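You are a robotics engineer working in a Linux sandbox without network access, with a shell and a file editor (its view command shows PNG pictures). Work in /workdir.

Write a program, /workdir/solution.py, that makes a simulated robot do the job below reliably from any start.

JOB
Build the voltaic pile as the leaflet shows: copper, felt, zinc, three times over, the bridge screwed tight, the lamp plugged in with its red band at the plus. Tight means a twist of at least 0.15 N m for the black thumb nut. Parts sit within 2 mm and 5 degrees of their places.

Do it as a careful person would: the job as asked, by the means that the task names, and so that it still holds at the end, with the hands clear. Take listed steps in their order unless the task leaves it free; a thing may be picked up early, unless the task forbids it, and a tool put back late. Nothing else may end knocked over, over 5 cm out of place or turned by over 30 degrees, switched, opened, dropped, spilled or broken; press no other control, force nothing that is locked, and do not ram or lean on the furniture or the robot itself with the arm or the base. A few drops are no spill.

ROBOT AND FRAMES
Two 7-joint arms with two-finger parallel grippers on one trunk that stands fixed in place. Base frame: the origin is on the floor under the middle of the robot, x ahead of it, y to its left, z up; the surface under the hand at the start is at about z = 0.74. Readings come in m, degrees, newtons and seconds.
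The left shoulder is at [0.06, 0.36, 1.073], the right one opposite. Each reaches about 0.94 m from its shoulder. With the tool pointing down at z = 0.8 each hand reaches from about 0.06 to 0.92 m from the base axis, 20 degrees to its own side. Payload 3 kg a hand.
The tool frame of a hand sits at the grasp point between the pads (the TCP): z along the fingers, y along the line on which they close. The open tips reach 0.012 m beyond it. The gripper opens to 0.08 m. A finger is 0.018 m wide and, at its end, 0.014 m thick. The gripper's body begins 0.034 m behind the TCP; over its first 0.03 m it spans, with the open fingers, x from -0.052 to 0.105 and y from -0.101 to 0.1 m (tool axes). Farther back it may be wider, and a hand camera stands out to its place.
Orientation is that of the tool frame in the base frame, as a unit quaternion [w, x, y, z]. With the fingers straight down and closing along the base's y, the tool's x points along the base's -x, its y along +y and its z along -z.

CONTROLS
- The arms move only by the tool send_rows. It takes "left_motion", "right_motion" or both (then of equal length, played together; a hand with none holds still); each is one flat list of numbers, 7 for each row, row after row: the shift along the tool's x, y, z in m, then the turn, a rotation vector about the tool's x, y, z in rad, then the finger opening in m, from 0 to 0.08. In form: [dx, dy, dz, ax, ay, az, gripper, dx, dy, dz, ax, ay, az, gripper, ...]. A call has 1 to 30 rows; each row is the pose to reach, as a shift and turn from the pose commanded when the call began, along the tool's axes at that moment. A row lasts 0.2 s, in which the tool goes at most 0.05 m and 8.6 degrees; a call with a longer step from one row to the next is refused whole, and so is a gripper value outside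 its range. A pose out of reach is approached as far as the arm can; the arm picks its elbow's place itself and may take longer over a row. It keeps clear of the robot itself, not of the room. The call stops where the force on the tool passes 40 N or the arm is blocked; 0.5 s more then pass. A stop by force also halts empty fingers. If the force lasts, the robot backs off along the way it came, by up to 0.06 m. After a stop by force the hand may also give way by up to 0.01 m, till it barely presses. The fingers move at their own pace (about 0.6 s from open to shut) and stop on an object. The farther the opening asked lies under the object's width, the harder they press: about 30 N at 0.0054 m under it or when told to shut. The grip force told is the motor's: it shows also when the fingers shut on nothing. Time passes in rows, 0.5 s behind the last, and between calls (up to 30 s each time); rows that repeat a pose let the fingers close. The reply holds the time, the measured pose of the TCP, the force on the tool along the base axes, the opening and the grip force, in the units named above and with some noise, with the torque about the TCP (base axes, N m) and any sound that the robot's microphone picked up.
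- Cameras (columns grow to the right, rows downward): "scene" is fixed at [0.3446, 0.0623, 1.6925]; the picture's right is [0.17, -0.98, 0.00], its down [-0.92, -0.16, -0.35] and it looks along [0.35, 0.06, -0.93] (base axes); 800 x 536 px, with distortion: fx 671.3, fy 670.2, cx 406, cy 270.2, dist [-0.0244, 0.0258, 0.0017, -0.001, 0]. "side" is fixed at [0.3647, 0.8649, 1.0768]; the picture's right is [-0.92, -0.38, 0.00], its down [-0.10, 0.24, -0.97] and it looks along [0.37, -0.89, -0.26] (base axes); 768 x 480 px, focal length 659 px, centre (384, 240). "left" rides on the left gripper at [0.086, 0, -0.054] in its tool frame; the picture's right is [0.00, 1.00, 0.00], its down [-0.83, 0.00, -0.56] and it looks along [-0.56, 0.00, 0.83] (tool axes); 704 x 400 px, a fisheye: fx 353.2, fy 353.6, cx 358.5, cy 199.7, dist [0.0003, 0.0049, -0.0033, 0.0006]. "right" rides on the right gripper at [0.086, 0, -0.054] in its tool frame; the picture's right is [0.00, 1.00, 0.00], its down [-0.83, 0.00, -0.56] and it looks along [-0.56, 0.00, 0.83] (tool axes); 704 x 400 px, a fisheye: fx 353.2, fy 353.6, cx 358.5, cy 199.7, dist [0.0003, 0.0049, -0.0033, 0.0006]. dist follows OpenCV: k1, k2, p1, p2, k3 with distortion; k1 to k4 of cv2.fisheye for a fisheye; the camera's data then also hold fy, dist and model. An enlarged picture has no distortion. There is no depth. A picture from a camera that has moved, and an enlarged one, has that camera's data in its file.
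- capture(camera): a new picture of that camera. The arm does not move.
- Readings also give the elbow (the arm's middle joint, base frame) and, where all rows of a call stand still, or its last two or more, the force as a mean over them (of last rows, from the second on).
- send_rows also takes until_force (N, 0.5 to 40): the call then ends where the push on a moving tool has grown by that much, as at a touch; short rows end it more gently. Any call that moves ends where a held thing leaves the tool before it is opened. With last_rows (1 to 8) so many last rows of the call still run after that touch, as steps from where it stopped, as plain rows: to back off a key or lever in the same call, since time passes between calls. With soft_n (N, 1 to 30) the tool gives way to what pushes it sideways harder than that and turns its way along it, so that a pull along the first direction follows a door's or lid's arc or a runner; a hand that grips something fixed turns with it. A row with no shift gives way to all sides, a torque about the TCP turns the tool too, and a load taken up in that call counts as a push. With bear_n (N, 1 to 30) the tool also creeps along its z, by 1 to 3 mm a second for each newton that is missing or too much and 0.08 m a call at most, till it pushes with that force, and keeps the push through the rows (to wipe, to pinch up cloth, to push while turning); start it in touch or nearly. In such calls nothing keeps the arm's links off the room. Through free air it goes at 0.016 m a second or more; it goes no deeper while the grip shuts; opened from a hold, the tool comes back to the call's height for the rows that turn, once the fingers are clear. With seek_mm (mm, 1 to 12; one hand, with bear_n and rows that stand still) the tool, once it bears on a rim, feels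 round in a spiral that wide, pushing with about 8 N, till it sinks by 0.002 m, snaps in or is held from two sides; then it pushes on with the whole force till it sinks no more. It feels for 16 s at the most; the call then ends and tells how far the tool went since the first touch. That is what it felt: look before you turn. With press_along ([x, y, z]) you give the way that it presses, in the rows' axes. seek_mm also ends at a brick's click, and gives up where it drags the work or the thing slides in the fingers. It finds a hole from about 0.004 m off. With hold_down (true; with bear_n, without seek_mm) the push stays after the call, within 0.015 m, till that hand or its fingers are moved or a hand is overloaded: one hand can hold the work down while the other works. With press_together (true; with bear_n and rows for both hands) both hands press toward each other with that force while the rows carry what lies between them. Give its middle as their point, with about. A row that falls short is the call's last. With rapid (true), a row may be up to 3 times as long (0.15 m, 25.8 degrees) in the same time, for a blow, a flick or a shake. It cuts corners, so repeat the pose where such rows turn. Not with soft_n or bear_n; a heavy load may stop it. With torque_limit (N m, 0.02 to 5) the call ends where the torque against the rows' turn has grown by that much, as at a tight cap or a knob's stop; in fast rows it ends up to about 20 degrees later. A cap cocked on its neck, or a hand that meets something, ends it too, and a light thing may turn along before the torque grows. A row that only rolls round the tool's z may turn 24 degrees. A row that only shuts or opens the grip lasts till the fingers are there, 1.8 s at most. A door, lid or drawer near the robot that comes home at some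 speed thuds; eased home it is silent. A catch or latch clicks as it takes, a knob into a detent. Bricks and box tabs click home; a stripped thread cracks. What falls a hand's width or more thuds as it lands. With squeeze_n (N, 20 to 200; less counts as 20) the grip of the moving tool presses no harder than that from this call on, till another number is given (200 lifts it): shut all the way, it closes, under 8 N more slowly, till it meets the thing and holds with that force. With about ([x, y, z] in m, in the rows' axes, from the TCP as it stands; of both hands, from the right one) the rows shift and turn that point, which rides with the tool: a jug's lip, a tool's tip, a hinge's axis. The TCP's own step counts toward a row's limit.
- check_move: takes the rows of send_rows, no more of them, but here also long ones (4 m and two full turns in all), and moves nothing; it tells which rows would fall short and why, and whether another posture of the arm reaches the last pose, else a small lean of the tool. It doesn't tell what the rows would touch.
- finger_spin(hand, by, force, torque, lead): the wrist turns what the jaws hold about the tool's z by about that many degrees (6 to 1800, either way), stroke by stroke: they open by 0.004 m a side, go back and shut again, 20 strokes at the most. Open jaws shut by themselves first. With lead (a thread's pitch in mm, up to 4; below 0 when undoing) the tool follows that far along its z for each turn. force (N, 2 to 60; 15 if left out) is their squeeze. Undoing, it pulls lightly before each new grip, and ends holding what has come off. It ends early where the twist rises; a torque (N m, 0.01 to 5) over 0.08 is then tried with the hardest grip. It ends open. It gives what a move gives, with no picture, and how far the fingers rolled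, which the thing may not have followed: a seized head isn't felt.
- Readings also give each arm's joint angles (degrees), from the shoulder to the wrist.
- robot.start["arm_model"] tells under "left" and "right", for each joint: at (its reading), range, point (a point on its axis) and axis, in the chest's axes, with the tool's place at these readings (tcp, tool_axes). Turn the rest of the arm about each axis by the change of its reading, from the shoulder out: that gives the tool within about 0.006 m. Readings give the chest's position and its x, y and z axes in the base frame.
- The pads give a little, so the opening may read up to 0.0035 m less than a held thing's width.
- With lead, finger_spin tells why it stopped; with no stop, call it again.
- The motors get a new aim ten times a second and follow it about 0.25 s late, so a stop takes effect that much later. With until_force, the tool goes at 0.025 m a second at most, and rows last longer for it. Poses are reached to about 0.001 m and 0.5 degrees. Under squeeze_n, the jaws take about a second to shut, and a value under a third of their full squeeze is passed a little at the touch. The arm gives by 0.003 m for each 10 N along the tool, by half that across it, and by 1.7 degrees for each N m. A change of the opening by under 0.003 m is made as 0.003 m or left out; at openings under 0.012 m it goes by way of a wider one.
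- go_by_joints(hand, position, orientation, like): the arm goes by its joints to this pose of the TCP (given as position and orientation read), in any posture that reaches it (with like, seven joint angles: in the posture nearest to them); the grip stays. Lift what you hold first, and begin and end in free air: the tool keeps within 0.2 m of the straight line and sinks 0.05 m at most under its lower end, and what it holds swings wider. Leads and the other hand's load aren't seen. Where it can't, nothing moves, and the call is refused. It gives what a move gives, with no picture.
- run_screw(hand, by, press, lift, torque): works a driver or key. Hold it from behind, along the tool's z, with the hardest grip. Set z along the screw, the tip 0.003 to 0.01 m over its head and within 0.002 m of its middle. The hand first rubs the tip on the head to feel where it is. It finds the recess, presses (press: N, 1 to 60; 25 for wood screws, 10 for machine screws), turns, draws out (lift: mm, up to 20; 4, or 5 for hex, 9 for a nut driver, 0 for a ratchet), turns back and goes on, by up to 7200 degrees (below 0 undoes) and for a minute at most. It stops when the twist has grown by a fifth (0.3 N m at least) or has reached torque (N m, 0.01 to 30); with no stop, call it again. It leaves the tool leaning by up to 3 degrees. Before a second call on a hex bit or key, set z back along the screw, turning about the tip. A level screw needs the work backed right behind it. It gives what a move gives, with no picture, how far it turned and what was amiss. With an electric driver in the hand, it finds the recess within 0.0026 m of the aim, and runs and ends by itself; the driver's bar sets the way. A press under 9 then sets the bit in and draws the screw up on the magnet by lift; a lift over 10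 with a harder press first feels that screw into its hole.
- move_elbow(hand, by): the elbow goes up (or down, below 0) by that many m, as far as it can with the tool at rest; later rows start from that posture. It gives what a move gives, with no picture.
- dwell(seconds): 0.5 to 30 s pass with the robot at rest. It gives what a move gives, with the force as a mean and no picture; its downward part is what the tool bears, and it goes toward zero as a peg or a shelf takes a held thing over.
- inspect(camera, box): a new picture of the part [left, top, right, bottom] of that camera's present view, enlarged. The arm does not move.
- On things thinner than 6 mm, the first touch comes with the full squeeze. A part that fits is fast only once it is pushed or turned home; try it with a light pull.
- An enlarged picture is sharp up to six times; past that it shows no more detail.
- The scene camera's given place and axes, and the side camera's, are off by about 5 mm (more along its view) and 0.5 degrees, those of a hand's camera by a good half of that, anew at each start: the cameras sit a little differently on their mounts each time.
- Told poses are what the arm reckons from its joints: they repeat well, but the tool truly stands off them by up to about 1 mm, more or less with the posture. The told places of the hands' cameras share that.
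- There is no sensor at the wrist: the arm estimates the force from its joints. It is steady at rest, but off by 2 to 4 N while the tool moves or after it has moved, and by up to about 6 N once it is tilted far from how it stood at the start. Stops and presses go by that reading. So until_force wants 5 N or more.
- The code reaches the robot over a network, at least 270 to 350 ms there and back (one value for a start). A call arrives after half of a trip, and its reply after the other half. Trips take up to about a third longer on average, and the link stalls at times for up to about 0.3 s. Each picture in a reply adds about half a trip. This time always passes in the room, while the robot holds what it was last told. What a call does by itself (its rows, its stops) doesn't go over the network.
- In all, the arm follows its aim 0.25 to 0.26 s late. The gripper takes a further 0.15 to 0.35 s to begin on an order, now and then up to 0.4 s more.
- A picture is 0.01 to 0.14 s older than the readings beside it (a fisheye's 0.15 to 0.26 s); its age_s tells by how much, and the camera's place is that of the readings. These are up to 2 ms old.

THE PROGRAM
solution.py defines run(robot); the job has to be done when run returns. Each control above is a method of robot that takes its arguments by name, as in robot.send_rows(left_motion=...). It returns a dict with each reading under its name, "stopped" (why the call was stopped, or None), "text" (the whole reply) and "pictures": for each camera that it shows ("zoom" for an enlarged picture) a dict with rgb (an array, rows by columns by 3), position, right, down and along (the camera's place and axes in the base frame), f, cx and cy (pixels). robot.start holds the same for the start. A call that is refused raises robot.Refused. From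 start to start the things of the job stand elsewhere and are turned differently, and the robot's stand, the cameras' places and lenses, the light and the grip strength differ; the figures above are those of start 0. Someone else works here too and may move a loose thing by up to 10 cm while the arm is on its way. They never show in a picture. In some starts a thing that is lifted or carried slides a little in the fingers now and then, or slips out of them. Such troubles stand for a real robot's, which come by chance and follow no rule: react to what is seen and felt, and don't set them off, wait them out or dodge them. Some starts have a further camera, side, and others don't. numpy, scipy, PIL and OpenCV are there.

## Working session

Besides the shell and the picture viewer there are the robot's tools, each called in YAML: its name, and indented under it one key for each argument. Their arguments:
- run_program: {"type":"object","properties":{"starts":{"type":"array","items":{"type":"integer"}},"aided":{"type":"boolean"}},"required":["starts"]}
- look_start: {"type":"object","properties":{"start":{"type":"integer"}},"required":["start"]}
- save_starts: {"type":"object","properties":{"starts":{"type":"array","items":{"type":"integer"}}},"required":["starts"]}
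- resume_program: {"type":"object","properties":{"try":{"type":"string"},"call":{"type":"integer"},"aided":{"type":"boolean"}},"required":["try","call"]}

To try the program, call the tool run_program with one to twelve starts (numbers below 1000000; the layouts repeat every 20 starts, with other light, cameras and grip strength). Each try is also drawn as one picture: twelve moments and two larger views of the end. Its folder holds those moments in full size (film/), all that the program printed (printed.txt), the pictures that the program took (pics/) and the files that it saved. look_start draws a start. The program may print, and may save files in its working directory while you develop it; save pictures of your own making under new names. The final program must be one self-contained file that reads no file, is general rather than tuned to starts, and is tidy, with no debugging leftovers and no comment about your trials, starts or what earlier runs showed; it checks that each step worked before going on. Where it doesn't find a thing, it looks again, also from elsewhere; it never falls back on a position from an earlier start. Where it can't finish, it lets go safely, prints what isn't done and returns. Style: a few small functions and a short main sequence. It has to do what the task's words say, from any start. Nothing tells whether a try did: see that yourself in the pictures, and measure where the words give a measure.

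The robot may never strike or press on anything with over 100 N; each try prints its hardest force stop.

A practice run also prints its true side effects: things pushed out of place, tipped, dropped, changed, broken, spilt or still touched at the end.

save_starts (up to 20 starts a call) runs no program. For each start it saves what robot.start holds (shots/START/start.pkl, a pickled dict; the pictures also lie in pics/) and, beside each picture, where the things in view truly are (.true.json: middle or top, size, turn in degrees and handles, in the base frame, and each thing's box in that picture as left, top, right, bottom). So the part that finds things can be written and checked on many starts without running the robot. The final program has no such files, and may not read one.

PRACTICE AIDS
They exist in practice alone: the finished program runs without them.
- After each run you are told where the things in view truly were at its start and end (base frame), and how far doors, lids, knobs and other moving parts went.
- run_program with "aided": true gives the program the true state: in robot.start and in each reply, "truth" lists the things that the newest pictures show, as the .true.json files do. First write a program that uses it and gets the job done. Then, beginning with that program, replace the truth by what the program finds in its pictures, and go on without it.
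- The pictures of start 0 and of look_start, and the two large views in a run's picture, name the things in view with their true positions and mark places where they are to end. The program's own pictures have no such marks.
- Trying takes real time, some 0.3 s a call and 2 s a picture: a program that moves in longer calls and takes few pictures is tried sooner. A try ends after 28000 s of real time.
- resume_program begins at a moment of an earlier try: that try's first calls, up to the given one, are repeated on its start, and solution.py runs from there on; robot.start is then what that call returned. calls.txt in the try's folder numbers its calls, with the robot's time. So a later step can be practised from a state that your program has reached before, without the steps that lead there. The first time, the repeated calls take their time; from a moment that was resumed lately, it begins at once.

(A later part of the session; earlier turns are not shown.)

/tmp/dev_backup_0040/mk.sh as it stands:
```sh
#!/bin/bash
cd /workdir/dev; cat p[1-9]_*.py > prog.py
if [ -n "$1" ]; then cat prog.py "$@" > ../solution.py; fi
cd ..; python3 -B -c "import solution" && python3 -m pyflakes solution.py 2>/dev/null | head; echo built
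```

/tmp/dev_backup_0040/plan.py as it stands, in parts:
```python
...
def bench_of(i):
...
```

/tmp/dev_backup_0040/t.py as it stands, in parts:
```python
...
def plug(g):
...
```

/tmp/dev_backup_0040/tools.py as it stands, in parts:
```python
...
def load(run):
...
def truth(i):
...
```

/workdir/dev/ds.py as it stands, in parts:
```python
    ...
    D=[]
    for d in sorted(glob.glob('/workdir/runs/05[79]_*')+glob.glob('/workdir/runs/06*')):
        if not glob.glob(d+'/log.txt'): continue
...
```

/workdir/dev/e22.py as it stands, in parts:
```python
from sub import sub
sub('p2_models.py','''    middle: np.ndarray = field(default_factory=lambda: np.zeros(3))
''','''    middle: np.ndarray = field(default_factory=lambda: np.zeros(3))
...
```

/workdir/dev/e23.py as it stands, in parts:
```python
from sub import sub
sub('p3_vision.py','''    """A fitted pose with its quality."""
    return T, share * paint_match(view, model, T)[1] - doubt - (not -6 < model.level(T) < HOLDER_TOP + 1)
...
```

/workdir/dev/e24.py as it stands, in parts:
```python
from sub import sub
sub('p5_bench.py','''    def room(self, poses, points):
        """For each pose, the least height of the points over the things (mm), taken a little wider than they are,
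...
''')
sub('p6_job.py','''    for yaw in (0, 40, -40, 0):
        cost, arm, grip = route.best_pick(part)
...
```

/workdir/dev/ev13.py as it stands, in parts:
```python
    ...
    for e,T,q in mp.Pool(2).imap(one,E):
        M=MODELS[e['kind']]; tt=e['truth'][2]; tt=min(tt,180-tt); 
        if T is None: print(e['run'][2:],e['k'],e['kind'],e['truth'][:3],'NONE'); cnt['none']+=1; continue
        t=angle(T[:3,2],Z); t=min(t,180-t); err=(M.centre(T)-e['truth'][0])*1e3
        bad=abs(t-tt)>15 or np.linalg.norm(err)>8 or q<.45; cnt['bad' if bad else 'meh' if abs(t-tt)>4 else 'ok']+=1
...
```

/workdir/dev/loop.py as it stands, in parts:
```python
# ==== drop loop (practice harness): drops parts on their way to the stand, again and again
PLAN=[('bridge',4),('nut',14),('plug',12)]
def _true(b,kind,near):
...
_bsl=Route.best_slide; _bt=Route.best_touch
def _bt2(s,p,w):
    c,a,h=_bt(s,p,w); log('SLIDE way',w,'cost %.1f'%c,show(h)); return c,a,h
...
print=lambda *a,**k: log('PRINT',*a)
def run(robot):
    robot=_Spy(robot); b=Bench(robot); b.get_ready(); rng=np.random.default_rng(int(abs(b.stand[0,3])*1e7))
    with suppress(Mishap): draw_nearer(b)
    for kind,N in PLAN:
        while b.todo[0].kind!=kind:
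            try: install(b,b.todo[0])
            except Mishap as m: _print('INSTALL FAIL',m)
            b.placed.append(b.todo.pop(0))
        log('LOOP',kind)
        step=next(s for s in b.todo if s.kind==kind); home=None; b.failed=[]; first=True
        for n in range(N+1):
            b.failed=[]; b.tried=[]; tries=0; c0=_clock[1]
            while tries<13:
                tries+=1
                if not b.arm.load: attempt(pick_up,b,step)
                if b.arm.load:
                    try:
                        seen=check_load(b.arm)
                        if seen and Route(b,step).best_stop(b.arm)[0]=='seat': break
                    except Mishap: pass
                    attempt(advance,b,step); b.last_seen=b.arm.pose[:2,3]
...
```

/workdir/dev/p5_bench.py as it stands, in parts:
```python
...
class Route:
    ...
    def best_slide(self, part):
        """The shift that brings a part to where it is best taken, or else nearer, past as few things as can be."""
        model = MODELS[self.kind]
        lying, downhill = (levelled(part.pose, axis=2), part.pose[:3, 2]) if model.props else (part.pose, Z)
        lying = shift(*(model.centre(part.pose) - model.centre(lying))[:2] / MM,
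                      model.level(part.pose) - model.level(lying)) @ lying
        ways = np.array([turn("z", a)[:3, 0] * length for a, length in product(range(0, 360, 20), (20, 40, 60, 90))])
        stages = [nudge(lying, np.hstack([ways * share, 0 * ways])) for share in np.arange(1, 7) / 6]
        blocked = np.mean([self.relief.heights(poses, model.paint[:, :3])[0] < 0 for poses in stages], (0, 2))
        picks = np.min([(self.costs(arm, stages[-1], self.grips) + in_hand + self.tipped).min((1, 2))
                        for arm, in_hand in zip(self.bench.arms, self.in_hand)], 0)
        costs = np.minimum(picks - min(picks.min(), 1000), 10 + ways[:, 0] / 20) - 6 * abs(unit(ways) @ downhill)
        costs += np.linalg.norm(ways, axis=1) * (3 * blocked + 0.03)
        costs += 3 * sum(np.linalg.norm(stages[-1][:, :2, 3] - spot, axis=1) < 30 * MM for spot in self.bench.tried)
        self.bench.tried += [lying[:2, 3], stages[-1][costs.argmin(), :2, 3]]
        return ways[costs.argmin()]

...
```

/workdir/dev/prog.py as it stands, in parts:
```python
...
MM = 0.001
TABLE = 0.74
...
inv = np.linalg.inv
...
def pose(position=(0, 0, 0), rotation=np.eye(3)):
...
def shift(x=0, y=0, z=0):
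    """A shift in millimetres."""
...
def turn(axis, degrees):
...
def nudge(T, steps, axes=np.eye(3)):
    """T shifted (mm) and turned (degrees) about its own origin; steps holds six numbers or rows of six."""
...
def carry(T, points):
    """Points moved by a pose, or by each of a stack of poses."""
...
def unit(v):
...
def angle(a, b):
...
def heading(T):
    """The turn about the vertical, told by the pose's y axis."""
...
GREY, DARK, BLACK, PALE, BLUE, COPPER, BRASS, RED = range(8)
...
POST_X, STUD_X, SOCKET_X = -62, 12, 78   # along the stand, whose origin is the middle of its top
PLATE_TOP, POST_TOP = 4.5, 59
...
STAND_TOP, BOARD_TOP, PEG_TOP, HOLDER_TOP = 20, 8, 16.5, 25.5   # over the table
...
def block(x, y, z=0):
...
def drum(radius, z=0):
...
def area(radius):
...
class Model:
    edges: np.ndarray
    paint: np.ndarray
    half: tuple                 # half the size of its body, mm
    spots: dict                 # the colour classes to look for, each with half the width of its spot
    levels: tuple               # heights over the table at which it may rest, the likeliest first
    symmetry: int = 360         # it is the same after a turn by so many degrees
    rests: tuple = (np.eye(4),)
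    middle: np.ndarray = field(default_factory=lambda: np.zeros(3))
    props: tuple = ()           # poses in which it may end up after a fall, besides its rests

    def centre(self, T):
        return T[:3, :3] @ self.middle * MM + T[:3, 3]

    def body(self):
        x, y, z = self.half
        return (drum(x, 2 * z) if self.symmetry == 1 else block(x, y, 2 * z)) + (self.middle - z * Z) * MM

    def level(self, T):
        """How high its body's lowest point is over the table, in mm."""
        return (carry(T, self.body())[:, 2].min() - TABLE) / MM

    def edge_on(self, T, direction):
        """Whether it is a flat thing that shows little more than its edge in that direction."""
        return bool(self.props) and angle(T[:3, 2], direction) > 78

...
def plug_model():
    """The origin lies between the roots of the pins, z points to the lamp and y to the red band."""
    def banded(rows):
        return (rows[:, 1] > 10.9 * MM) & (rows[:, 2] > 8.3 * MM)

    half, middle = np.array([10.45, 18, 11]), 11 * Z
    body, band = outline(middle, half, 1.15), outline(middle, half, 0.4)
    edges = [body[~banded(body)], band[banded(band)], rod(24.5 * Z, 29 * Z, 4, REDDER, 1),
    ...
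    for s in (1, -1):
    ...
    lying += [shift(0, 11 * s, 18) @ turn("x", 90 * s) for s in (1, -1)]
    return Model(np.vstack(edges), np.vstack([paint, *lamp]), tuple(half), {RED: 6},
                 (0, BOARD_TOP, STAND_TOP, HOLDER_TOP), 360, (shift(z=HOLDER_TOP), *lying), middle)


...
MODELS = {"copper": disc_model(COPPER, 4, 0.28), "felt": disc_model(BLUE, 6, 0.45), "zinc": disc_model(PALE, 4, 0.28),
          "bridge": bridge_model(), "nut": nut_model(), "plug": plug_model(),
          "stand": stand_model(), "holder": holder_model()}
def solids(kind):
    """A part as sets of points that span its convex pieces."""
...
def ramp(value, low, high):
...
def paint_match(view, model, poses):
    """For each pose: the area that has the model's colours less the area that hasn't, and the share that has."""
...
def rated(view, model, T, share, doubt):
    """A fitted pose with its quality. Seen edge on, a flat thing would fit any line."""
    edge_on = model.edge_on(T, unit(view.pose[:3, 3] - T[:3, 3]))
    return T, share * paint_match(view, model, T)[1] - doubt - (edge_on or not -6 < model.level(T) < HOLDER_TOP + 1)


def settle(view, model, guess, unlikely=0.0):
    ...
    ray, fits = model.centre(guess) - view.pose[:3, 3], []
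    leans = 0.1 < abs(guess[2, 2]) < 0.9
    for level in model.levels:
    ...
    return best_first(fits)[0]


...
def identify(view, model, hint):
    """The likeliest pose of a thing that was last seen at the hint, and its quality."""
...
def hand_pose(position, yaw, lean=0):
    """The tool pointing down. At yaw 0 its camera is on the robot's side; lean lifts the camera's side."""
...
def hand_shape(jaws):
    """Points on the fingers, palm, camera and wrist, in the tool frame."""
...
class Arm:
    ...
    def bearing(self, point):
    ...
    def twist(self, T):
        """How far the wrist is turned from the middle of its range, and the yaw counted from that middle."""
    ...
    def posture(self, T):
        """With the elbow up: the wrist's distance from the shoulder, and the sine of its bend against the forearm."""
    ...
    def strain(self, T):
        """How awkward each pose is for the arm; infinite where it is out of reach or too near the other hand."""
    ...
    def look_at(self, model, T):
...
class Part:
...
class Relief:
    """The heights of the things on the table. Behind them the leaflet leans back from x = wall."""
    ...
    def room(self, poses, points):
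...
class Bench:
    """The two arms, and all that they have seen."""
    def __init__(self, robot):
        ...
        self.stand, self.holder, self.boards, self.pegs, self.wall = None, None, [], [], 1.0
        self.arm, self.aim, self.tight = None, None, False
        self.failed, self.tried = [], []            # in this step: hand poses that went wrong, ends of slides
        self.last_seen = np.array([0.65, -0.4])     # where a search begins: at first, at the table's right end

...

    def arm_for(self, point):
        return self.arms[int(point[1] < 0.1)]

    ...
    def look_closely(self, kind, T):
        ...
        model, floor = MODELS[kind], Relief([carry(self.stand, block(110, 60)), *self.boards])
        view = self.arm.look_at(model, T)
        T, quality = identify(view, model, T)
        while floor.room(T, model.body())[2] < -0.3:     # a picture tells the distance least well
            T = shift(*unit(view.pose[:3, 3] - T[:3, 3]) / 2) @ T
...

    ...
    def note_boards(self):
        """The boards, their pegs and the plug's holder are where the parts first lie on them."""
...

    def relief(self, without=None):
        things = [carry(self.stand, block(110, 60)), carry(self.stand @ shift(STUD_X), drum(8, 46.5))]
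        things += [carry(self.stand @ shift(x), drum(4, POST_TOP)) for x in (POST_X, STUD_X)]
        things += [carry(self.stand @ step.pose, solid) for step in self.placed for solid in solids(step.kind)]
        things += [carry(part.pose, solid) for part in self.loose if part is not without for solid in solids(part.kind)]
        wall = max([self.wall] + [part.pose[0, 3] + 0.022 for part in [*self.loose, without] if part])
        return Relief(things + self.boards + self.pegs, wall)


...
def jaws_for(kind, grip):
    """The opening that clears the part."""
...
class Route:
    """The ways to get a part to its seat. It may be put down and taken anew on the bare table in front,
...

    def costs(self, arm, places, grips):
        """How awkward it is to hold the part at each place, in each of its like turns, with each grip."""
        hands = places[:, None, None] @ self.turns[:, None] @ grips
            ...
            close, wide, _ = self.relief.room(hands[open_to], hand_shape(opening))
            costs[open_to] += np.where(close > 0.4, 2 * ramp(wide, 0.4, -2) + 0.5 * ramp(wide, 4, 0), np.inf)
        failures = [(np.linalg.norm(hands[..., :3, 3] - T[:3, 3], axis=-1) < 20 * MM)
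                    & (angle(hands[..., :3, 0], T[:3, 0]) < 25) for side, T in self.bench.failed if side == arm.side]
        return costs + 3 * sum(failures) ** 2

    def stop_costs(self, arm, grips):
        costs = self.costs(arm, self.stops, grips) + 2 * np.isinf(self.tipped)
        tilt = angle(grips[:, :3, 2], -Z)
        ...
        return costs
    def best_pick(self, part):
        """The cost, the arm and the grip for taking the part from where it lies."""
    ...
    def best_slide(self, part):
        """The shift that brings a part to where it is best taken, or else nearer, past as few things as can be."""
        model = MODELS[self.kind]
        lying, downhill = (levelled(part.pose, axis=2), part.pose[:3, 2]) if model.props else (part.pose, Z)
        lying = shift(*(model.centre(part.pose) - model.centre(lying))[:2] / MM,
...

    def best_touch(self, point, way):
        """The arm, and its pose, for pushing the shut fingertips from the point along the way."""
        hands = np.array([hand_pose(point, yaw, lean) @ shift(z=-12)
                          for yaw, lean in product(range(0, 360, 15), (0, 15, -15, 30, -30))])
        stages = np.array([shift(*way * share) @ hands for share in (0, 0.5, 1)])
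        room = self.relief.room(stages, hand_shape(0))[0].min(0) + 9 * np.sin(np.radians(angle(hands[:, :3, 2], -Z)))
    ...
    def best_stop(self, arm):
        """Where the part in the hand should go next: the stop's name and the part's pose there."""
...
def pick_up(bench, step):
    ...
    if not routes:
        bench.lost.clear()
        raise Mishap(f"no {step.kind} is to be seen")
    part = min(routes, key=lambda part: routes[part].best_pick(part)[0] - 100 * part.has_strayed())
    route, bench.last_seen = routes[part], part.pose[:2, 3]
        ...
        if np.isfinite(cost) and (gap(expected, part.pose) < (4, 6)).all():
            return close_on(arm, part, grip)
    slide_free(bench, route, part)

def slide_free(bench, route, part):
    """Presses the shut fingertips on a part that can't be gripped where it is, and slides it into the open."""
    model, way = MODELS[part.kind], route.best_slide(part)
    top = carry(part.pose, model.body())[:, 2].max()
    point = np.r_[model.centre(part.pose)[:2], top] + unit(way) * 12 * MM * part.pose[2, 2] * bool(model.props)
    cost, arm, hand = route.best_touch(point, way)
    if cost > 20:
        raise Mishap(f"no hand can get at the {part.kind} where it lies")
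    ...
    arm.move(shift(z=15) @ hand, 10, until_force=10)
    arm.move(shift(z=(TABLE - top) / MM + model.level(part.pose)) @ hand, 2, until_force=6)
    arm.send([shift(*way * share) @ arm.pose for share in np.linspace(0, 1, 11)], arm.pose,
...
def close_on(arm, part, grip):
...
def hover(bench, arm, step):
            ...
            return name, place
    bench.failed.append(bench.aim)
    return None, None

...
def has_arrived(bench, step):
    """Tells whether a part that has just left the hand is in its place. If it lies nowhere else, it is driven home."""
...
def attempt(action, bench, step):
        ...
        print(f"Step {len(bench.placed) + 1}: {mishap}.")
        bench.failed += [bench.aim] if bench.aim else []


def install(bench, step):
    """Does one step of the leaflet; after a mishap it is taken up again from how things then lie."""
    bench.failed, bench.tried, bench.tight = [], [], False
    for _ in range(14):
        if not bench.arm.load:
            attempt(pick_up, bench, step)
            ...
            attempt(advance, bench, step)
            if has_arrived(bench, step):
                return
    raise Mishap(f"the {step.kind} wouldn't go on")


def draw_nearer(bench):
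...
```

```bash
cd /workdir; for s in 1 9 13 18; do grep -B7 "didn't get where" runs/060_start$s/log.txt | cut -c1-230; echo; done | head -80
```

```text
[509 1220s] R do<travel [ 421.8 -173.   928.1] F [-0.4, 1.1, -1.2] o 34.3 0.0     E-421
[510 1222s] R do<lift_elbow [ 422.2 -172.7  928.1] F [-0.9, 0.0, 0.6] o 34.3 0.0 {'by': 0.3}    E-402
[511 1224s] R do<travel [ 396.1 -294.   970.7] F [0.3, 0.5, -1.0] o 34.3 0.0  stopped in row 5 (right hand): the arm was blocked (forearm on something outside); the commanded pose is now t   E-520
[512 1227s] R do<travel [ 391.4 -316.2  977.8] F [0.8, 0.9, -1.5] o 34.3 0.0  stopped in row 3 (right hand): the arm was blocked; the commanded pose is now the measured one   E-518
[513 1228s] R do<retreat [ 391.4 -316.2  977.8] F [0.8, 0.8, -1.5] o 34.3 0.0     E-518
[514 1230s] R do<retreat [ 456.3 -276.2  991.4] F [0.2, -0.2, -1.2] o 34.3 0.1     E-475
[515 1233s] R do<retreat [ 499.8 -250.2  999.9] F [0.1, -1.1, -0.9] o 34.3 0.0 {'position': [0.5, -0.25, 1.0], 'orientation': [0, 0, 1, 0], 'like': [17.3, 12.5, 3.8, 110.6, -1.1, 56.9, 21.7]}    E-353
[515 1233s] PRINT Step 11: the right hand didn't get where it was sent.

[289 699s] L do<travel [823.9  26.6 856. ] F [3.7, 1.4, 0.5] o 30.3 0.0     E232
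[290 700s] L do<travel [822.2  27.2 855.1] F [2.8, 0.8, -0.8] o 30.3 0.1     E230
[291 701s] L do<travel [819.2  28.  855.2] F [0.8, 0.1, -1.6] o 30.3 0.1     E229
[292 703s] L do<travel [818.1  28.2 856. ] F [1.0, 0.1, -0.2] o 30.3 0.0     E225
[293 705s] L do<retreat [818.   28.2 855.9] F [1.1, 0.0, -0.3] o 30.3 0.1     E225
[294 709s] L do<retreat [627.7 159.8 941.9] F [1.0, -0.1, -0.7] o 30.3 0.0     E300
[295 712s] L do<retreat [ 499.7  250.  1000.3] F [1.5, -2.2, -0.2] o 30.3 0.1 {'position': [0.5, 0.25, 1.0], 'orientation': [0, 0, 1, 0], 'like': [-57.3, -15.5, 1.1, 148.5, 0.5, 47.0, -56.4]}    E284
[295 712s] PRINT Step 10: the left hand didn't get where it was sent.

[464 1113s]   fit pick_up nut [ 700.4 -386.2  762. ] y2.2 t180.0 q0.70 p0.92 d [ 0.1  0.5  8.  -0.  -0.   0. ]
[465 1120s] R do<travel [ 703.  -391.1  854.1] F [0.0, 0.3, 1.7] o 33.2 0.0     E-412
[466 1122s] R do<travel [ 701.4 -388.9  853. ] F [0.3, -0.4, 2.2] o 33.2 0.1     E-416
[467 1123s] R do<travel [ 701.4 -389.   854.3] F [0.5, -0.7, 1.2] o 33.2 0.1     E-416
[468 1125s] R do<retreat [ 701.3 -388.9  854.1] F [0.5, -0.7, 0.9] o 33.2 0.1     E-416
[469 1128s] R do<retreat [ 580.5 -305.7  941.2] F [-0.3, 0.2, 0.9] o 33.2 0.0     E-371
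[470 1130s] R do<retreat [ 500.3 -250.2  999.7] F [-0.2, 0.7, 0.9] o 33.2 0.1 {'position': [0.5, -0.25, 1.0], 'orientation': [0, 0, 1, 0], 'like': [11.9, -13.8, 7.5, 130.9, 2.1, 62.9, 18.2]}    E-339
[470 1130s] PRINT Step 11: the right hand didn't get where it was sent.
--
[1067 2796s] L do<travel [813.1  86.8 855.7] F [-2.0, 1.8, 1.9] o 33.0 0.0     E243
[1068 2797s] L do<travel [811.9  86.3 855.8] F [-1.1, 2.3, 0.3] o 33.0 0.0     E243
[1069 2798s] L do<travel [810.2  88.1 855.2] F [-1.7, 1.7, 1.4] o 33.0 0.1     E244
[1070 2799s] L do<travel [808.9  88.  855.9] F [-0.5, -0.1, 1.1] o 33.0 0.1     E235
[1071 2801s] L do<retreat [808.7  88.4 856.8] F [-1.9, 1.3, 0.6] o 33.0 0.1     E235
[1072 2805s] L do<retreat [623.5 186.2 942.9] F [-1.8, 1.5, 0.9] o 33.0 0.1     E328
[1073 2807s] L do<retreat [500.5 250.4 999.8] F [-0.7, 1.6, -0.1] o 33.0 0.0 {'position': [0.5, 0.25, 1.0], 'orientation': [0, 0, 1, 0], 'like': [4.9, -14.3, 5.1, 147.0, 1.8, 47.3, 8.8]}    E346
[1073 2807s] PRINT Step 11: the left hand didn't get where it was sent.
```

```bash
cd /workdir/dev; cat > t7.py <<'E'
from plan import *
rng=np.random.default_rng(0)
for i,T in ((1,pose((.4007,-.1744,.7504))@turn('z',-29.9)@turn('y',90)),(1,pose((.4007,-.1744,.7504))@turn('z',-29.9)@turn('y',-90)),(13,pose((.6293,-.2421,.7654))@turn('z',-88.2))):
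    b=bench_of(i); b.loose=[]; b.placed,b.todo=b.todo[:12],b.todo[12:]; part=Part('plug',T)
    r=Route(b,b.todo[0],part); c,arm,g=r.best_pick(part); H=T@g; print(i,'pick %.1f'%c,arm.side,H[:3,3]*1e3,heading(H).round(),angle(H[:3,2],-Z).round())
    arm.held=inv(g); n,P_=r.best_stop(arm); H=P_@g; print('  ->',n,H[:3,3]*1e3,heading(H).round(),angle(H[:3,2],-Z).round(),'strain',arm.strain(H),arm.posture(H),arm.twist(H),r.relief.room(H,hand_shape(jaws_for('plug',g).round())))
    out=[]
    for k in range(20):
        arm.held=nudge(inv(g),rng.normal(size=6)*[1,.1,1,0,1,0]); out.append(r.best_stop(arm)[0])
    print(Counter(out))
E
python3 t7.py
```

```text
1 pick 15.3 right [ 415.22 -182.75  760.36] 150.0 30.0
  -> holder [ 566.92 -138.62  785.25] 91.0 60.0 strain 5.996911830534246 (np.float64(0.5886307138817519), np.float64(0.7373730269599766)) (np.float64(22.40830728323823), np.float64(90.99999999999996)) [np.float32(0.7166862), np.float32(0.7166862), np.float32(0.7166862)]
Counter({np.str_('table'): 10, np.str_('holder'): 10})
1 pick 23.0 right [ 392.52 -169.7   759.26] -30.0 10.0
  -> table [469.22  31.35 759.31] 120.0 10.0 strain 0.2565053342566571 (np.float64(0.4991321615150333), np.float64(0.4623811869665984)) (np.float64(31.278369241369376), np.float64(119.99999999999997)) [np.float32(5.932748), np.float32(5.932748), np.float32(5.932748)]
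Counter({np.str_('table'): 20})
13 pick 1.3 right [ 629.3 -242.1  787.9] 92.0 0.0
  -> seat [522.74  -2.73 782.5 ] 24.0 0.0 strain 0.23892105178622228 (np.float64(0.5034503690734605), np.float64(0.4695937326897636)) (np.float64(-58.65546134608098), np.float64(24.0)) [np.float32(0.99998707), np.float32(0.99998707), np.float32(10.500013)]
Counter({np.str_('seat'): 11, np.str_('holder'): 9})
```

```bash
cd /workdir/dev; cp prog.py prog_0750.py; python3 - <<'E'
def sub(f,a,b):
    s=open(f).read(); assert s.count(a)==1,(f,a,s.count(a)); open(f,'w').write(s.replace(a,b))
sub('p2_models.py','''    props: tuple = ()           # poses in which it may end up after a fall, besides its rests

''','''    props: tuple = ()           # poses in which it may end up after a fall, besides its rests
    support: float = HOLDER_TOP     # the height of the highest thing that it may be resting on

    def is_flat(self):
        return self.half[2] < 4

''')
sub('p2_models.py','return bool(self.props) and angle','return self.is_flat() and angle')
sub('p2_models.py','''    return Model(np.vstack(edges), np.vstack([paint, *lamp]), tuple(half), {RED: 6},
                 (0, BOARD_TOP, STAND_TOP, HOLDER_TOP), 360, (shift(z=HOLDER_TOP), *lying), middle)''','''    on_lamp = tuple(shift(0, 6.5 * s, 28.2) @ turn("x", 144 * s) for s in (1, -1))
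    return Model(np.vstack(edges), np.vstack([paint, *lamp]), tuple(half), {RED: 6},
                 (0, BOARD_TOP, STAND_TOP, HOLDER_TOP), 360, (shift(z=HOLDER_TOP), *lying), middle, on_lamp)''')
sub('p3_vision.py','leans = 0.1 < abs(guess[2, 2]) < 0.9','leans = model.is_flat() and 0.1 < abs(guess[2, 2]) < 0.9')
sub('p3_vision.py','''    edge_on = model.edge_on(T, unit(view.pose[:3, 3] - T[:3, 3]))
    return T, share * paint_match(view, model, T)[1] - doubt - (edge_on or not -6 < model.level(T) < HOLDER_TOP + 1)
''','''    absurd = model.edge_on(T, unit(view.pose[:3, 3] - T[:3, 3])) or not -6 < model.level(T) < HOLDER_TOP + 1
    return T, share * paint_match(view, model, T)[1] - doubt - 0.12 * (model.level(T) > model.support + 3) - absurd
''')
sub('p5_bench.py','''        view = self.arm.look_at(model, T)
        T, quality = identify(view, model, T)
''','''        if self.boards:
            round_about = carry(pose((*model.centre(T)[:2], TABLE)), area(int(max(model.half)) + 8))
            model = replace(model, support=-Relief(self.fixtures()).room(np.eye(4), round_about)[1])
        view = self.arm.look_at(model, T)
        T, quality = identify(view, model, T)
''')
sub('p5_bench.py','''    def relief(self, without=None):
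        things = [carry(self.stand, block(110, 60)), carry(self.stand @ shift(STUD_X), drum(8, 46.5))]
        things += [carry(self.stand @ shift(x), drum(4, POST_TOP)) for x in (POST_X, STUD_X)]
        things += [carry(self.stand @ step.pose, solid) for step in self.placed for solid in solids(step.kind)]
        things += [carry(part.pose, solid) for part in self.loose if part is not without for solid in solids(part.kind)]
        wall = max([self.wall] + [part.pose[0, 3] + 0.022 for part in [*self.loose, without] if part])
        return Relief(things + self.boards + self.pegs, wall)
''','''    def fixtures(self):
        """The stand with all that is built on it, the boards and their pegs."""
        things = [carry(self.stand, block(110, 60)), carry(self.stand @ shift(STUD_X), drum(8, 46.5))]
        things += [carry(self.stand @ shift(x), drum(4, POST_TOP)) for x in (POST_X, STUD_X)]
        things += [carry(self.stand @ step.pose, solid) for step in self.placed for solid in solids(step.kind)]
        return things + self.boards + self.pegs

    def relief(self, without=None):
        parts = [carry(part.pose, solid) for part in self.loose if part is not without for solid in solids(part.kind)]
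        wall = max([self.wall] + [part.pose[0, 3] + 0.022 for part in [*self.loose, without] if part])
        return Relief(self.fixtures() + parts, wall)
''')
sub('p5_bench.py','''        self.failed, self.tried = [], []            # in this step: hand poses that went wrong, ends of slides
''','''        self.spent, self.tried = [], []             # in this step: hand poses not to be repeated, ends of slides
''')
sub('p5_bench.py','''    def costs(self, arm, places, grips):
''','''    def costs(self, arm, places, grips, caution=0.0):
''')
sub('p5_bench.py','''            costs[open_to] += np.where(close > 0.4, 2 * ramp(wide, 0.4, -2) + 0.5 * ramp(wide, 4, 0), np.inf)
        failures = [(np.linalg.norm(hands[..., :3, 3] - T[:3, 3], axis=-1) < 20 * MM)
                    & (angle(hands[..., :3, 0], T[:3, 0]) < 25) for side, T in self.bench.failed if side == arm.side]
        return costs + 3 * sum(failures) ** 2
''','''            cramped = 2 * ramp(wide, 0.4, -2) + 0.5 * ramp(wide, 4, 0) + caution * ramp(close, 2.2, 0.4)
            costs[open_to] += np.where(close > 0.4, cramped, np.inf)
        repeats = [ramp(np.linalg.norm(hands[..., :3, 3] - T[:3, 3], axis=-1), 40 * MM, 0)
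                   * ramp(angle(hands[..., :3, 0], T[:3, 0]), 40, 0) for side, T in self.bench.spent if side == arm.side]
        return costs + 4 * sum(repeats) ** 2
''')
sub('p5_bench.py','costs = self.costs(arm, self.stops, grips) + 2','costs = self.costs(arm, self.stops, grips, caution=2.5) + 2')
sub('p5_bench.py','part.pose[:3, 2]) if model.props else','part.pose[:3, 2]) if model.is_flat() else')
sub('p5_bench.py','''    def best_touch(self, point, way):
        """The arm, and its pose, for pushing the shut fingertips from the point along the way."""
        hands = np.array([hand_pose(point, yaw, lean) @ shift(z=-12)
                          for yaw, lean in product(range(0, 360, 15), (0, 15, -15, 30, -30))])
''','''    def best_touch(self, part, way):
        """The cost, the arm and its pose for dragging the part along the way with the shut fingertips on its top."""
        model = MODELS[self.kind]
        top = np.r_[model.centre(part.pose)[:2], carry(part.pose, model.body())[:, 2].max()]
        leads = (12 * part.pose[2, 2],) if model.is_flat() else (0, 4, 8)
        hands = np.array([hand_pose(top + unit(way) * lead * MM, yaw, lean) @ shift(z=-12)
                          for lead, yaw, lean in product(leads, range(0, 360, 15), (0, 15, -15, 30, -30))])
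''')
sub('p6_job.py','''    model, way = MODELS[part.kind], route.best_slide(part)
    top = carry(part.pose, model.body())[:, 2].max()
    point = np.r_[model.centre(part.pose)[:2], top] + unit(way) * 12 * MM * part.pose[2, 2] * bool(model.props)
    cost, arm, hand = route.best_touch(point, way)
''','''    way, height = route.best_slide(part), np.ptp(carry(part.pose, MODELS[part.kind].body())[:, 2]) / MM
    cost, arm, hand = route.best_touch(part, way)
''')
sub('p6_job.py','shift(z=(TABLE - top) / MM + model.level(part.pose)) @ hand','shift(z=-height) @ hand')
sub('p6_job.py','''            return close_on(arm, part, grip)
''','''            bench.give_up_aim()     # whatever comes of this grip, it needn't be tried twice
            return close_on(arm, part, grip)
''')
sub('p6_job.py','''    bench.failed.append(bench.aim)
    return None, None''','''    bench.give_up_aim()
    return None, None''')
sub('p6_job.py','''        bench.failed += [bench.aim] if bench.aim else []
''','''        bench.give_up_aim()
''')
sub('p5_bench.py','''    def arm_for(self, point):''','''    def give_up_aim(self):
        """Keeps later plans away from the pose that the hand was last sent to."""
        self.spent, self.aim = self.spent + [self.aim] * bool(self.aim), None

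    def arm_for(self, point):''')
sub('p6_job.py','''    bench.failed, bench.tried, bench.tight = [], [], False
    for _ in range(14):
''','''    bench.spent, bench.tried, bench.tight, bench.vain_searches = [], [], False, 0
    for _ in range(20):
''')
sub('p6_job.py','''            if has_arrived(bench, step):
                return
''','''            if has_arrived(bench, step):
                return
        if bench.vain_searches == 4:
            break
''')
sub('p6_job.py','''        bench.lost.clear()
''','''        bench.lost.clear()
        bench.vain_searches += 1
''')
sub('p5_bench.py','self.arm, self.aim, self.tight = None, None, False','self.arm, self.aim, self.tight, self.vain_searches = None, None, False, 0')
s=open('loop.py').read().replace('b.failed','b.spent').replace('tries<13','tries<19').replace("def _bt2(s,p,w):","def _bt2(s,p,w):"); open('loop.py','w').write(s)
E
grep -n "failed\|\.props" p?_*.py; ./mk.sh; cat > t8.py <<'E'
import sys,importlib,pickle
import numpy as np
from tools import truth
KN={'copper disc':'copper','felt disc':'felt','zinc disc':'zinc','brass bridge':'bridge','black thumb nut':'nut','lamp plug':'plug'}
class R: pass
def plans(P,i):
    r=R(); r.start=pickle.load(open(f'/workdir/shots/{i}/start.pkl','rb')); b=P.Bench(r); pose,shift,turn=P.pose,P.shift,P.turn
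    for t in truth(i):
        c=np.array(t['centre']); k=KN.get(t['name'])
        if t['name']=='pile stand': b.stand=pose((*c[:2],.76))@turn('z',t['yaw'])
        elif k=='plug': plug=t
        elif k: b.loose.append(P.Part(k,pose(c)@shift(z=-P.MODELS[k].half[2])@turn('z',t['yaw'])))
    b.note_boards()
    sockets=(b.stand@shift(P.SOCKET_X,0,20))[:3,3]
    if min(arm.strain(P.hand_pose(sockets,arm.bearing(sockets))) for arm in b.arms)>=3.2:
        arm=b.arm_for(b.holder[:3,3]); b.stand=shift(*P.unit((arm.shoulder-sockets)*[1,1,0])*38)@b.stand
    out=[]
    def desc(step,p):
        s=''
        for n in range(5):
            r=P.Route(b,step,p); c,arm,g=r.best_pick(p)
            if np.isinf(c): return s+' INF'
            if hasattr(b,'spent'): b.spent.append((arm.side,p.pose@g))
            arm.held=P.inv(g); name,pl=r.best_stop(arm); H=pl@g
            s+=f"{arm.side[0]}{P.angle((p.pose@g)[:3,2],-P.Z):.0f}>{name[0]}{P.angle(H[:3,2],-P.Z):.0f}/{r.relief.room(H,P.hand_shape(P.jaws_for(step.kind,g).round()))[0]:.0f} "
            if name=='seat': return s.strip()
            p=P.Part(step.kind,shift(z=-3*(name=='holder'))@pl)
        return s+' LOOP'
    for step in list(b.todo[:-1]):
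        b.spent=[]
        routes={p:P.Route(b,step,p) for p in b.loose if p.kind==step.kind}
        p=min(routes,key=lambda p:routes[p].best_pick(p)[0]); b.loose.remove(p); out.append(desc(step,p)); b.placed.append(b.todo.pop(0))
    for s in (1,-1):
        for a in (0,180):
            b.spent=[]; T=pose((*plug['centre'][:2],.74))@turn('z',plug['yaw']+a)@P.MODELS['plug'].rests[1 if s==1 else 2]; out.append(desc(b.todo[0],P.Part('plug',T)))
    return out
def one(i):
    A,B=(plans(importlib.import_module(m),i) for m in ('final_0250','prog'))
    return i,[(n,a,b) for n,(a,b) in enumerate(zip(A,B)) if a!=b]
if __name__=='__main__':
    import multiprocessing as mp
    for i,d in mp.Pool(2).imap(one,range(20)):
        for n,a,b in d: print(i,n,a,'  ==>  ',b)
E
time python3 t8.py
```

```text
p3_vision.py:199:             for seed, rest in product(seeds(view, model, colour, around, radius), model.rests + model.props)]
p6_job.py:161:    """Runs the nut down, lightly at first, till the full twist has twice failed to turn it. Tells whether it has."""
built
5 14 r0>t0/7 l50>h40/6 r0>s0/8   ==>   r0>t0/7 r40>h50/3 r10>s10/6
9 11 r10>t10/2 l0>s0/3   ==>   r0>t0/3 l0>s0/3
13 12 r30>h60/1 r0>s0/1   ==>   r30>h60/1 r0>s0/8
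13 14 r40>h50/3 r0>s0/1   ==>   r40>h50/3 r0>s0/8
18 14 r0>t0/10 r30>h60/1 r0>s0/8   ==>   r0>t0/10 r40>h50/3 r0>s0/8
19 14 r0>t0/10 r30>h60/1 l0>s0/1   ==>   r0>t0/10 r30>h60/1 r10>s10/2
19 15 r0>t0/10 r30>h60/1 l0>s0/1   ==>   r0>t0/10 r30>h60/1 r10>s10/2
real	3m58.026s
user	7m10.717s
sys	0m28.183s
```

```bash
cd /workdir/dev; sed -i "s#glob.glob('/workdir/runs/05\[79\]_\*')+##" ds.py; python3 ds.py; sed -i 's/ and e\[.who.\]!=.pick_up.\]/]/; s/tt=min(tt,180-tt); /tt=min(tt,180-tt) if M.is_flat() else tt/; s/t=min(t,180-t); /t=min(t,180-t) if M.is_flat() else t; /' ev13.py; time python3 ev13.py plug 3; cat > t9.py <<'E'
from plan import *
b=bench_of(9); b.loose=[]; b.placed,b.todo=b.todo[:12],b.todo[12:]
M=MODELS['plug']
for yaw in range(0,360,30):
    T=pose((.747,.125,.76))@turn('z',yaw)@M.rests[3]
    if np.linalg.norm(T[:2,3]-[.7531,.1181])>.004: continue
    part=Part('plug',T); r=Route(b,b.todo[0],part); print(yaw,T[:3,3],r.best_pick(part)[0])
    for k in range(3):
        way=r.best_slide(part); c,arm,h=r.best_touch(part,way); print(way,c,arm.side,h[:3,3]*1e3,heading(h),angle(h[:3,2],-Z))
E
python3 t9.py
```

```text
/workdir/runs/060_start1 61
/workdir/runs/060_start13 59
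/workdir/runs/060_start18 96
/workdir/runs/060_start9 79
0_start9 1399 plug ([0.747, 0.125, 0.778], -147.0, 90) t152 q0.29 [  6.7 -25.5   5.2] | was  y92.1 t90.0 q0.43
0_start9 1412 plug ([0.747, 0.125, 0.778], -147.0, 90) t144 q0.33 [-19.7  -8.4 -18.5] | was  y-85.0 t90.0 q0.43
0_start9 1424 plug ([0.747, 0.125, 0.778], -147.0, 90) t144 q0.30 [-20.   -8.1 -18.5] | was  y-47.5 t90.0 q0.45
0_start9 1437 plug ([0.747, 0.125, 0.778], -147.0, 90) t90 q0.29 [-19.3   2.6  -7.5] | was  y87.9 t90.0 q0.43
Counter({'ok': 25, 'bad': 4})
210 [0.75 0.12 0.78] inf
[-15.63 -88.63   0.  ] 1.810447436888531 left [742.61 111.93 806.39] -120.00000000000001 30.000000000000004
[-68.94 -57.85   0.  ] 0.21453904048402875 left [740.87 119.86 808.  ] -120.00000000000001 8.537736462515939e-07
[-84.57 -30.78   0.  ] 0.6487519993819748 left [737.93 119.57 807.59] -120.00000000000001 15.000000000000043
240 [0.76 0.12 0.78] inf
[-90.   0.   0.] 20.9914504261803 right [737.45 119.2  806.39] 75.0 29.999999999999993
[-90.   0.   0.] 20.9914504261803 right [737.45 119.2  806.39] 75.0 29.999999999999993
[-90.   0.   0.] 20.9914504261803 right [737.45 119.2  806.39] 75.0 29.999999999999993
real	3m36.203s
user	6m59.750s
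sys	0m1.043s
```

```bash
cd /workdir/dev; python3 - <<'E'
def sub(f,a,b):
    s=open(f).read(); assert s.count(a)==1,(f,a,s.count(a)); open(f,'w').write(s.replace(a,b))
sub('p5_bench.py','''        costs += 3 * sum(np.linalg.norm(stages[-1][:, :2, 3] - spot, axis=1) < 30 * MM for spot in self.bench.tried)
        self.bench.tried += [lying[:2, 3], stages[-1][costs.argmin(), :2, 3]]
''','''        ends = stages[-1][:, :2, 3]
        costs += 3 * sum(np.linalg.norm(ends - spot, axis=1) < 30 * MM for spot in self.bench.tried) ** 2
        self.bench.tried += [lying[:2, 3], ends[costs.argmin()]]
''')
sub('loop.py',"PLAN=[('bridge',4),('nut',14),('plug',12)]","PLAN=[('nut',3),('plug',9)]")
sub('loop.py',"b.spent=[]; b.tried=[]; tries=0","b.spent=[]; b.tried=[]; b.vain_searches=0; tries=0")
sub('loop.py',"while tries<19:","while tries<14 and b.vain_searches<2:")
E
./mk.sh dbg.py loop.py; python3 t9.py
```

```text
built
210 [0.75 0.12 0.78] inf
[-15.63 -88.63   0.  ] 1.810447436888531 left [742.61 111.93 806.39] -120.00000000000001 30.000000000000004
[-68.94 -57.85   0.  ] 0.21453904048402875 left [740.87 119.86 808.  ] -120.00000000000001 8.537736462515939e-07
[-84.57 -30.78   0.  ] 0.6487519993819748 left [737.93 119.57 807.59] -120.00000000000001 15.000000000000043
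240 [0.76 0.12 0.78] inf
[-90.   0.   0.] 20.9914504261803 right [737.45 119.2  806.39] 75.0 29.999999999999993
[-90.   0.   0.] 20.9914504261803 right [737.45 119.2  806.39] 75.0 29.999999999999993
[-56.38 -20.52   0.  ] 0.6487519993819748 left [737.93 119.57 807.59] -120.00000000000001 15.000000000000043
```

run_program:
  starts: [1,13,19]
  aided: true

```text
start 1: the program ran to its end; ended at 3508 s after 1263 calls; force stops 0; side effects: none; picture: runs/061_start1/film.png
truly, at the start (base frame, m): pile stand middle [0.568, 0.141, 0.78], turned -29.0 degrees; copper disc middle [0.695, 0.385, 0.759], turned -91.0 degrees; felt disc middle [0.551, 0.388, 0.76], turned -91.0 degrees; zinc disc middle [0.562, -0.077, 0.759], turned -89.0 degrees; copper disc middle [0.55, 0.312, 0.759], turned -91.0 degrees; felt disc middle [0.706, -0.074, 0.76], turned -89.0 degrees; zinc disc middle [0.622, 0.31, 0.759], turned -91.0 degrees; copper disc middle [0.634, -0.075, 0.759], turned -89.0 degrees; felt disc middle [0.694, 0.309, 0.76], turned -91.0 degrees; zinc disc middle [0.623, 0.386, 0.759], turned -91.0 degrees; brass bridge middle [0.686, -0.142, 0.759], turned 1.0 degrees; black thumb nut middle [0.69, -0.185, 0.755], turned 144.0 degrees; black thumb nut middle [0.611, -0.195, 0.755], turned 13.0 degrees; lamp plug middle [0.467, -0.128, 0.75], turned -96.0 degrees; fittings board middle [0.635, -0.128, 0.753], turned -89.0 degrees; disc board middle [0.623, 0.348, 0.75], turned -91.0 degrees
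truly, at the end (base frame, m): pile stand middle [0.566, 0.142, 0.78], turned -30.0 degrees; copper disc middle [0.513, 0.172, 0.78], turned -119.0 degrees; felt disc middle [0.513, 0.172, 0.785], turned -131.0 degrees; zinc disc middle [0.513, 0.172, 0.777], turned -73.0 degrees; copper disc middle [0.513, 0.172, 0.794], turned -123.0 degrees; felt disc middle [0.512, 0.173, 0.799], turned -43.0 degrees; zinc disc middle [0.512, 0.173, 0.804], turned -112.0 degrees; copper disc middle [0.513, 0.172, 0.767], turned -68.0 degrees; felt disc middle [0.513, 0.172, 0.772], turned -119.0 degrees; zinc disc middle [0.513, 0.173, 0.79], turned -126.0 degrees; brass bridge middle [0.544, 0.154, 0.809], turned 150.0 degrees; black thumb nut middle [0.512, 0.172, 0.817], turned 156.0 degrees; black thumb nut middle [0.577, 0.136, 0.818], turned 127.0 degrees; lamp plug middle [0.634, 0.104, 0.771], turned -29.0 degrees; disc board middle [0.623, 0.348, 0.75], turned -91.0 degrees; orange t-shirt middle [0.589, 0.697, 0.771], its own corners (two of the hem, then the upper outer ends) [[0.621, 0.708, 0.749], [0.595, 0.715, 0.741], [0.531, 0.783, 0.741], [0.616, 0.597, 0.742]], the middle of its top edge [0.545, 0.68, 0.742], 21% lying open

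start 13: the program ran to its end; ended at 3204 s after 1120 calls; force stops 0; side effects: none; picture: runs/061_start13/film.png
truly, at the start (base frame, m): pile stand middle [0.594, 0.029, 0.78], turned -156.0 degrees; copper disc middle [0.747, 0.318, 0.759], turned -83.0 degrees; felt disc middle [0.604, 0.299, 0.76], turned -83.0 degrees; zinc disc middle [0.623, -0.17, 0.759], turned -88.0 degrees; copper disc middle [0.614, 0.224, 0.759], turned -83.0 degrees; felt disc middle [0.767, -0.166, 0.76], turned -88.0 degrees; zinc disc middle [0.685, 0.233, 0.759], turned -83.0 degrees; copper disc middle [0.695, -0.168, 0.759], turned -88.0 degrees; felt disc middle [0.757, 0.243, 0.76], turned -83.0 degrees; zinc disc middle [0.675, 0.309, 0.759], turned -83.0 degrees; brass bridge middle [0.747, -0.235, 0.759], turned 2.0 degrees; black thumb nut middle [0.764, -0.288, 0.755], turned -88.0 degrees; black thumb nut middle [0.689, -0.29, 0.755], turned -88.0 degrees; lamp plug middle [0.54, -0.282, 0.75], turned -86.0 degrees; disc board middle [0.68, 0.271, 0.75], turned -83.0 degrees; fittings board middle [0.697, -0.221, 0.753], turned -88.0 degrees
truly, at the end (base frame, m): pile stand middle [0.593, 0.03, 0.78], turned -157.0 degrees; copper disc middle [0.649, 0.054, 0.781], turned -94.0 degrees; felt disc middle [0.65, 0.054, 0.772], turned -96.0 degrees; zinc disc middle [0.65, 0.054, 0.805], turned -61.0 degrees; copper disc middle [0.65, 0.054, 0.795], turned -124.0 degrees; felt disc middle [0.65, 0.054, 0.8], turned -57.0 degrees; zinc disc middle [0.65, 0.054, 0.791], turned -95.0 degrees; copper disc middle [0.65, 0.054, 0.767], turned -64.0 degrees; felt disc middle [0.649, 0.054, 0.786], turned -100.0 degrees; zinc disc middle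 [0.65, 0.054, 0.777], turned -97.0 degrees; brass bridge middle [0.616, 0.04, 0.809], turned 23.0 degrees; black thumb nut middle [0.65, 0.054, 0.818], turned -118.0 degrees; black thumb nut middle [0.582, 0.025, 0.818], turned 60.0 degrees; lamp plug middle [0.521, -0.001, 0.77], turned -157.0 degrees; orange t-shirt middle [0.639, 0.597, 0.771], its own corners (two of the hem, then the upper outer ends) [[0.671, 0.608, 0.749], [0.645, 0.615, 0.741], [0.581, 0.683, 0.741], [0.666, 0.497, 0.742]], the middle of its top edge [0.595, 0.58, 0.742], 21% lying open; disc board middle [0.68, 0.271, 0.75], turned -83.0 degrees

start 19: the program ran to its end; ended at 3704 s after 1262 calls; force stops 0; side effects: none; picture: runs/061_start19/film.png
truly, at the start (base frame, m): pile stand middle [0.64, 0.113, 0.78], turned 5.0 degrees; copper disc middle [0.715, 0.36, 0.759], turned -97.0 degrees; felt disc middle [0.572, 0.378, 0.76], turned -97.0 degrees; zinc disc middle [0.544, -0.129, 0.759], turned -86.0 degrees; copper disc middle [0.562, 0.303, 0.759], turned -97.0 degrees; felt disc middle [0.688, -0.118, 0.76], turned -86.0 degrees; zinc disc middle [0.634, 0.294, 0.759], turned -97.0 degrees; copper disc middle [0.616, -0.124, 0.759], turned -86.0 degrees; felt disc middle [0.705, 0.285, 0.76], turned -97.0 degrees; zinc disc middle [0.643, 0.369, 0.759], turned -97.0 degrees; brass bridge middle [0.671, -0.188, 0.759], turned 4.0 degrees; black thumb nut middle [0.667, -0.25, 0.755], turned 79.0 degrees; black thumb nut middle [0.616, -0.246, 0.755], turned -86.0 degrees; lamp plug middle [0.504, -0.221, 0.756], turned -176.0 degrees; fittings board middle [0.62, -0.176, 0.753], turned -86.0 degrees; disc board middle [0.638, 0.332, 0.75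], turned -97.0 degrees
truly, at the end (base frame, m): pile stand middle [0.639, 0.112, 0.78], turned 5.0 degrees; copper disc middle [0.578, 0.107, 0.781], turned -121.0 degrees; felt disc middle [0.577, 0.107, 0.772], turned -124.0 degrees; zinc disc middle [0.578, 0.107, 0.805], turned -69.0 degrees; copper disc middle [0.578, 0.106, 0.795], turned -108.0 degrees; felt disc middle [0.578, 0.107, 0.8], turned -66.0 degrees; zinc disc middle [0.577, 0.107, 0.791], turned -112.0 degrees; copper disc middle [0.577, 0.107, 0.767], turned -69.0 degrees; felt disc middle [0.577, 0.107, 0.786], turned -126.0 degrees; zinc disc middle [0.577, 0.106, 0.777], turned -125.0 degrees; brass bridge middle [0.614, 0.11, 0.809], turned 5.0 degrees; black thumb nut middle [0.651, 0.113, 0.818], turned 53.0 degrees; black thumb nut middle [0.577, 0.107, 0.818], turned 25.0 degrees; lamp plug middle [0.717, 0.119, 0.771], turned 5.0 degrees; orange t-shirt middle [0.589, 0.647, 0.771], its own corners (two of the hem, then the upper outer ends) [[0.621, 0.658, 0.749], [0.595, 0.665, 0.741], [0.531, 0.733, 0.741], [0.616, 0.547, 0.742]], the middle of its top edge [0.545, 0.63, 0.742], 21% lying open; disc board middle [0.638, 0.332, 0.75], turned -97.0 degrees
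```

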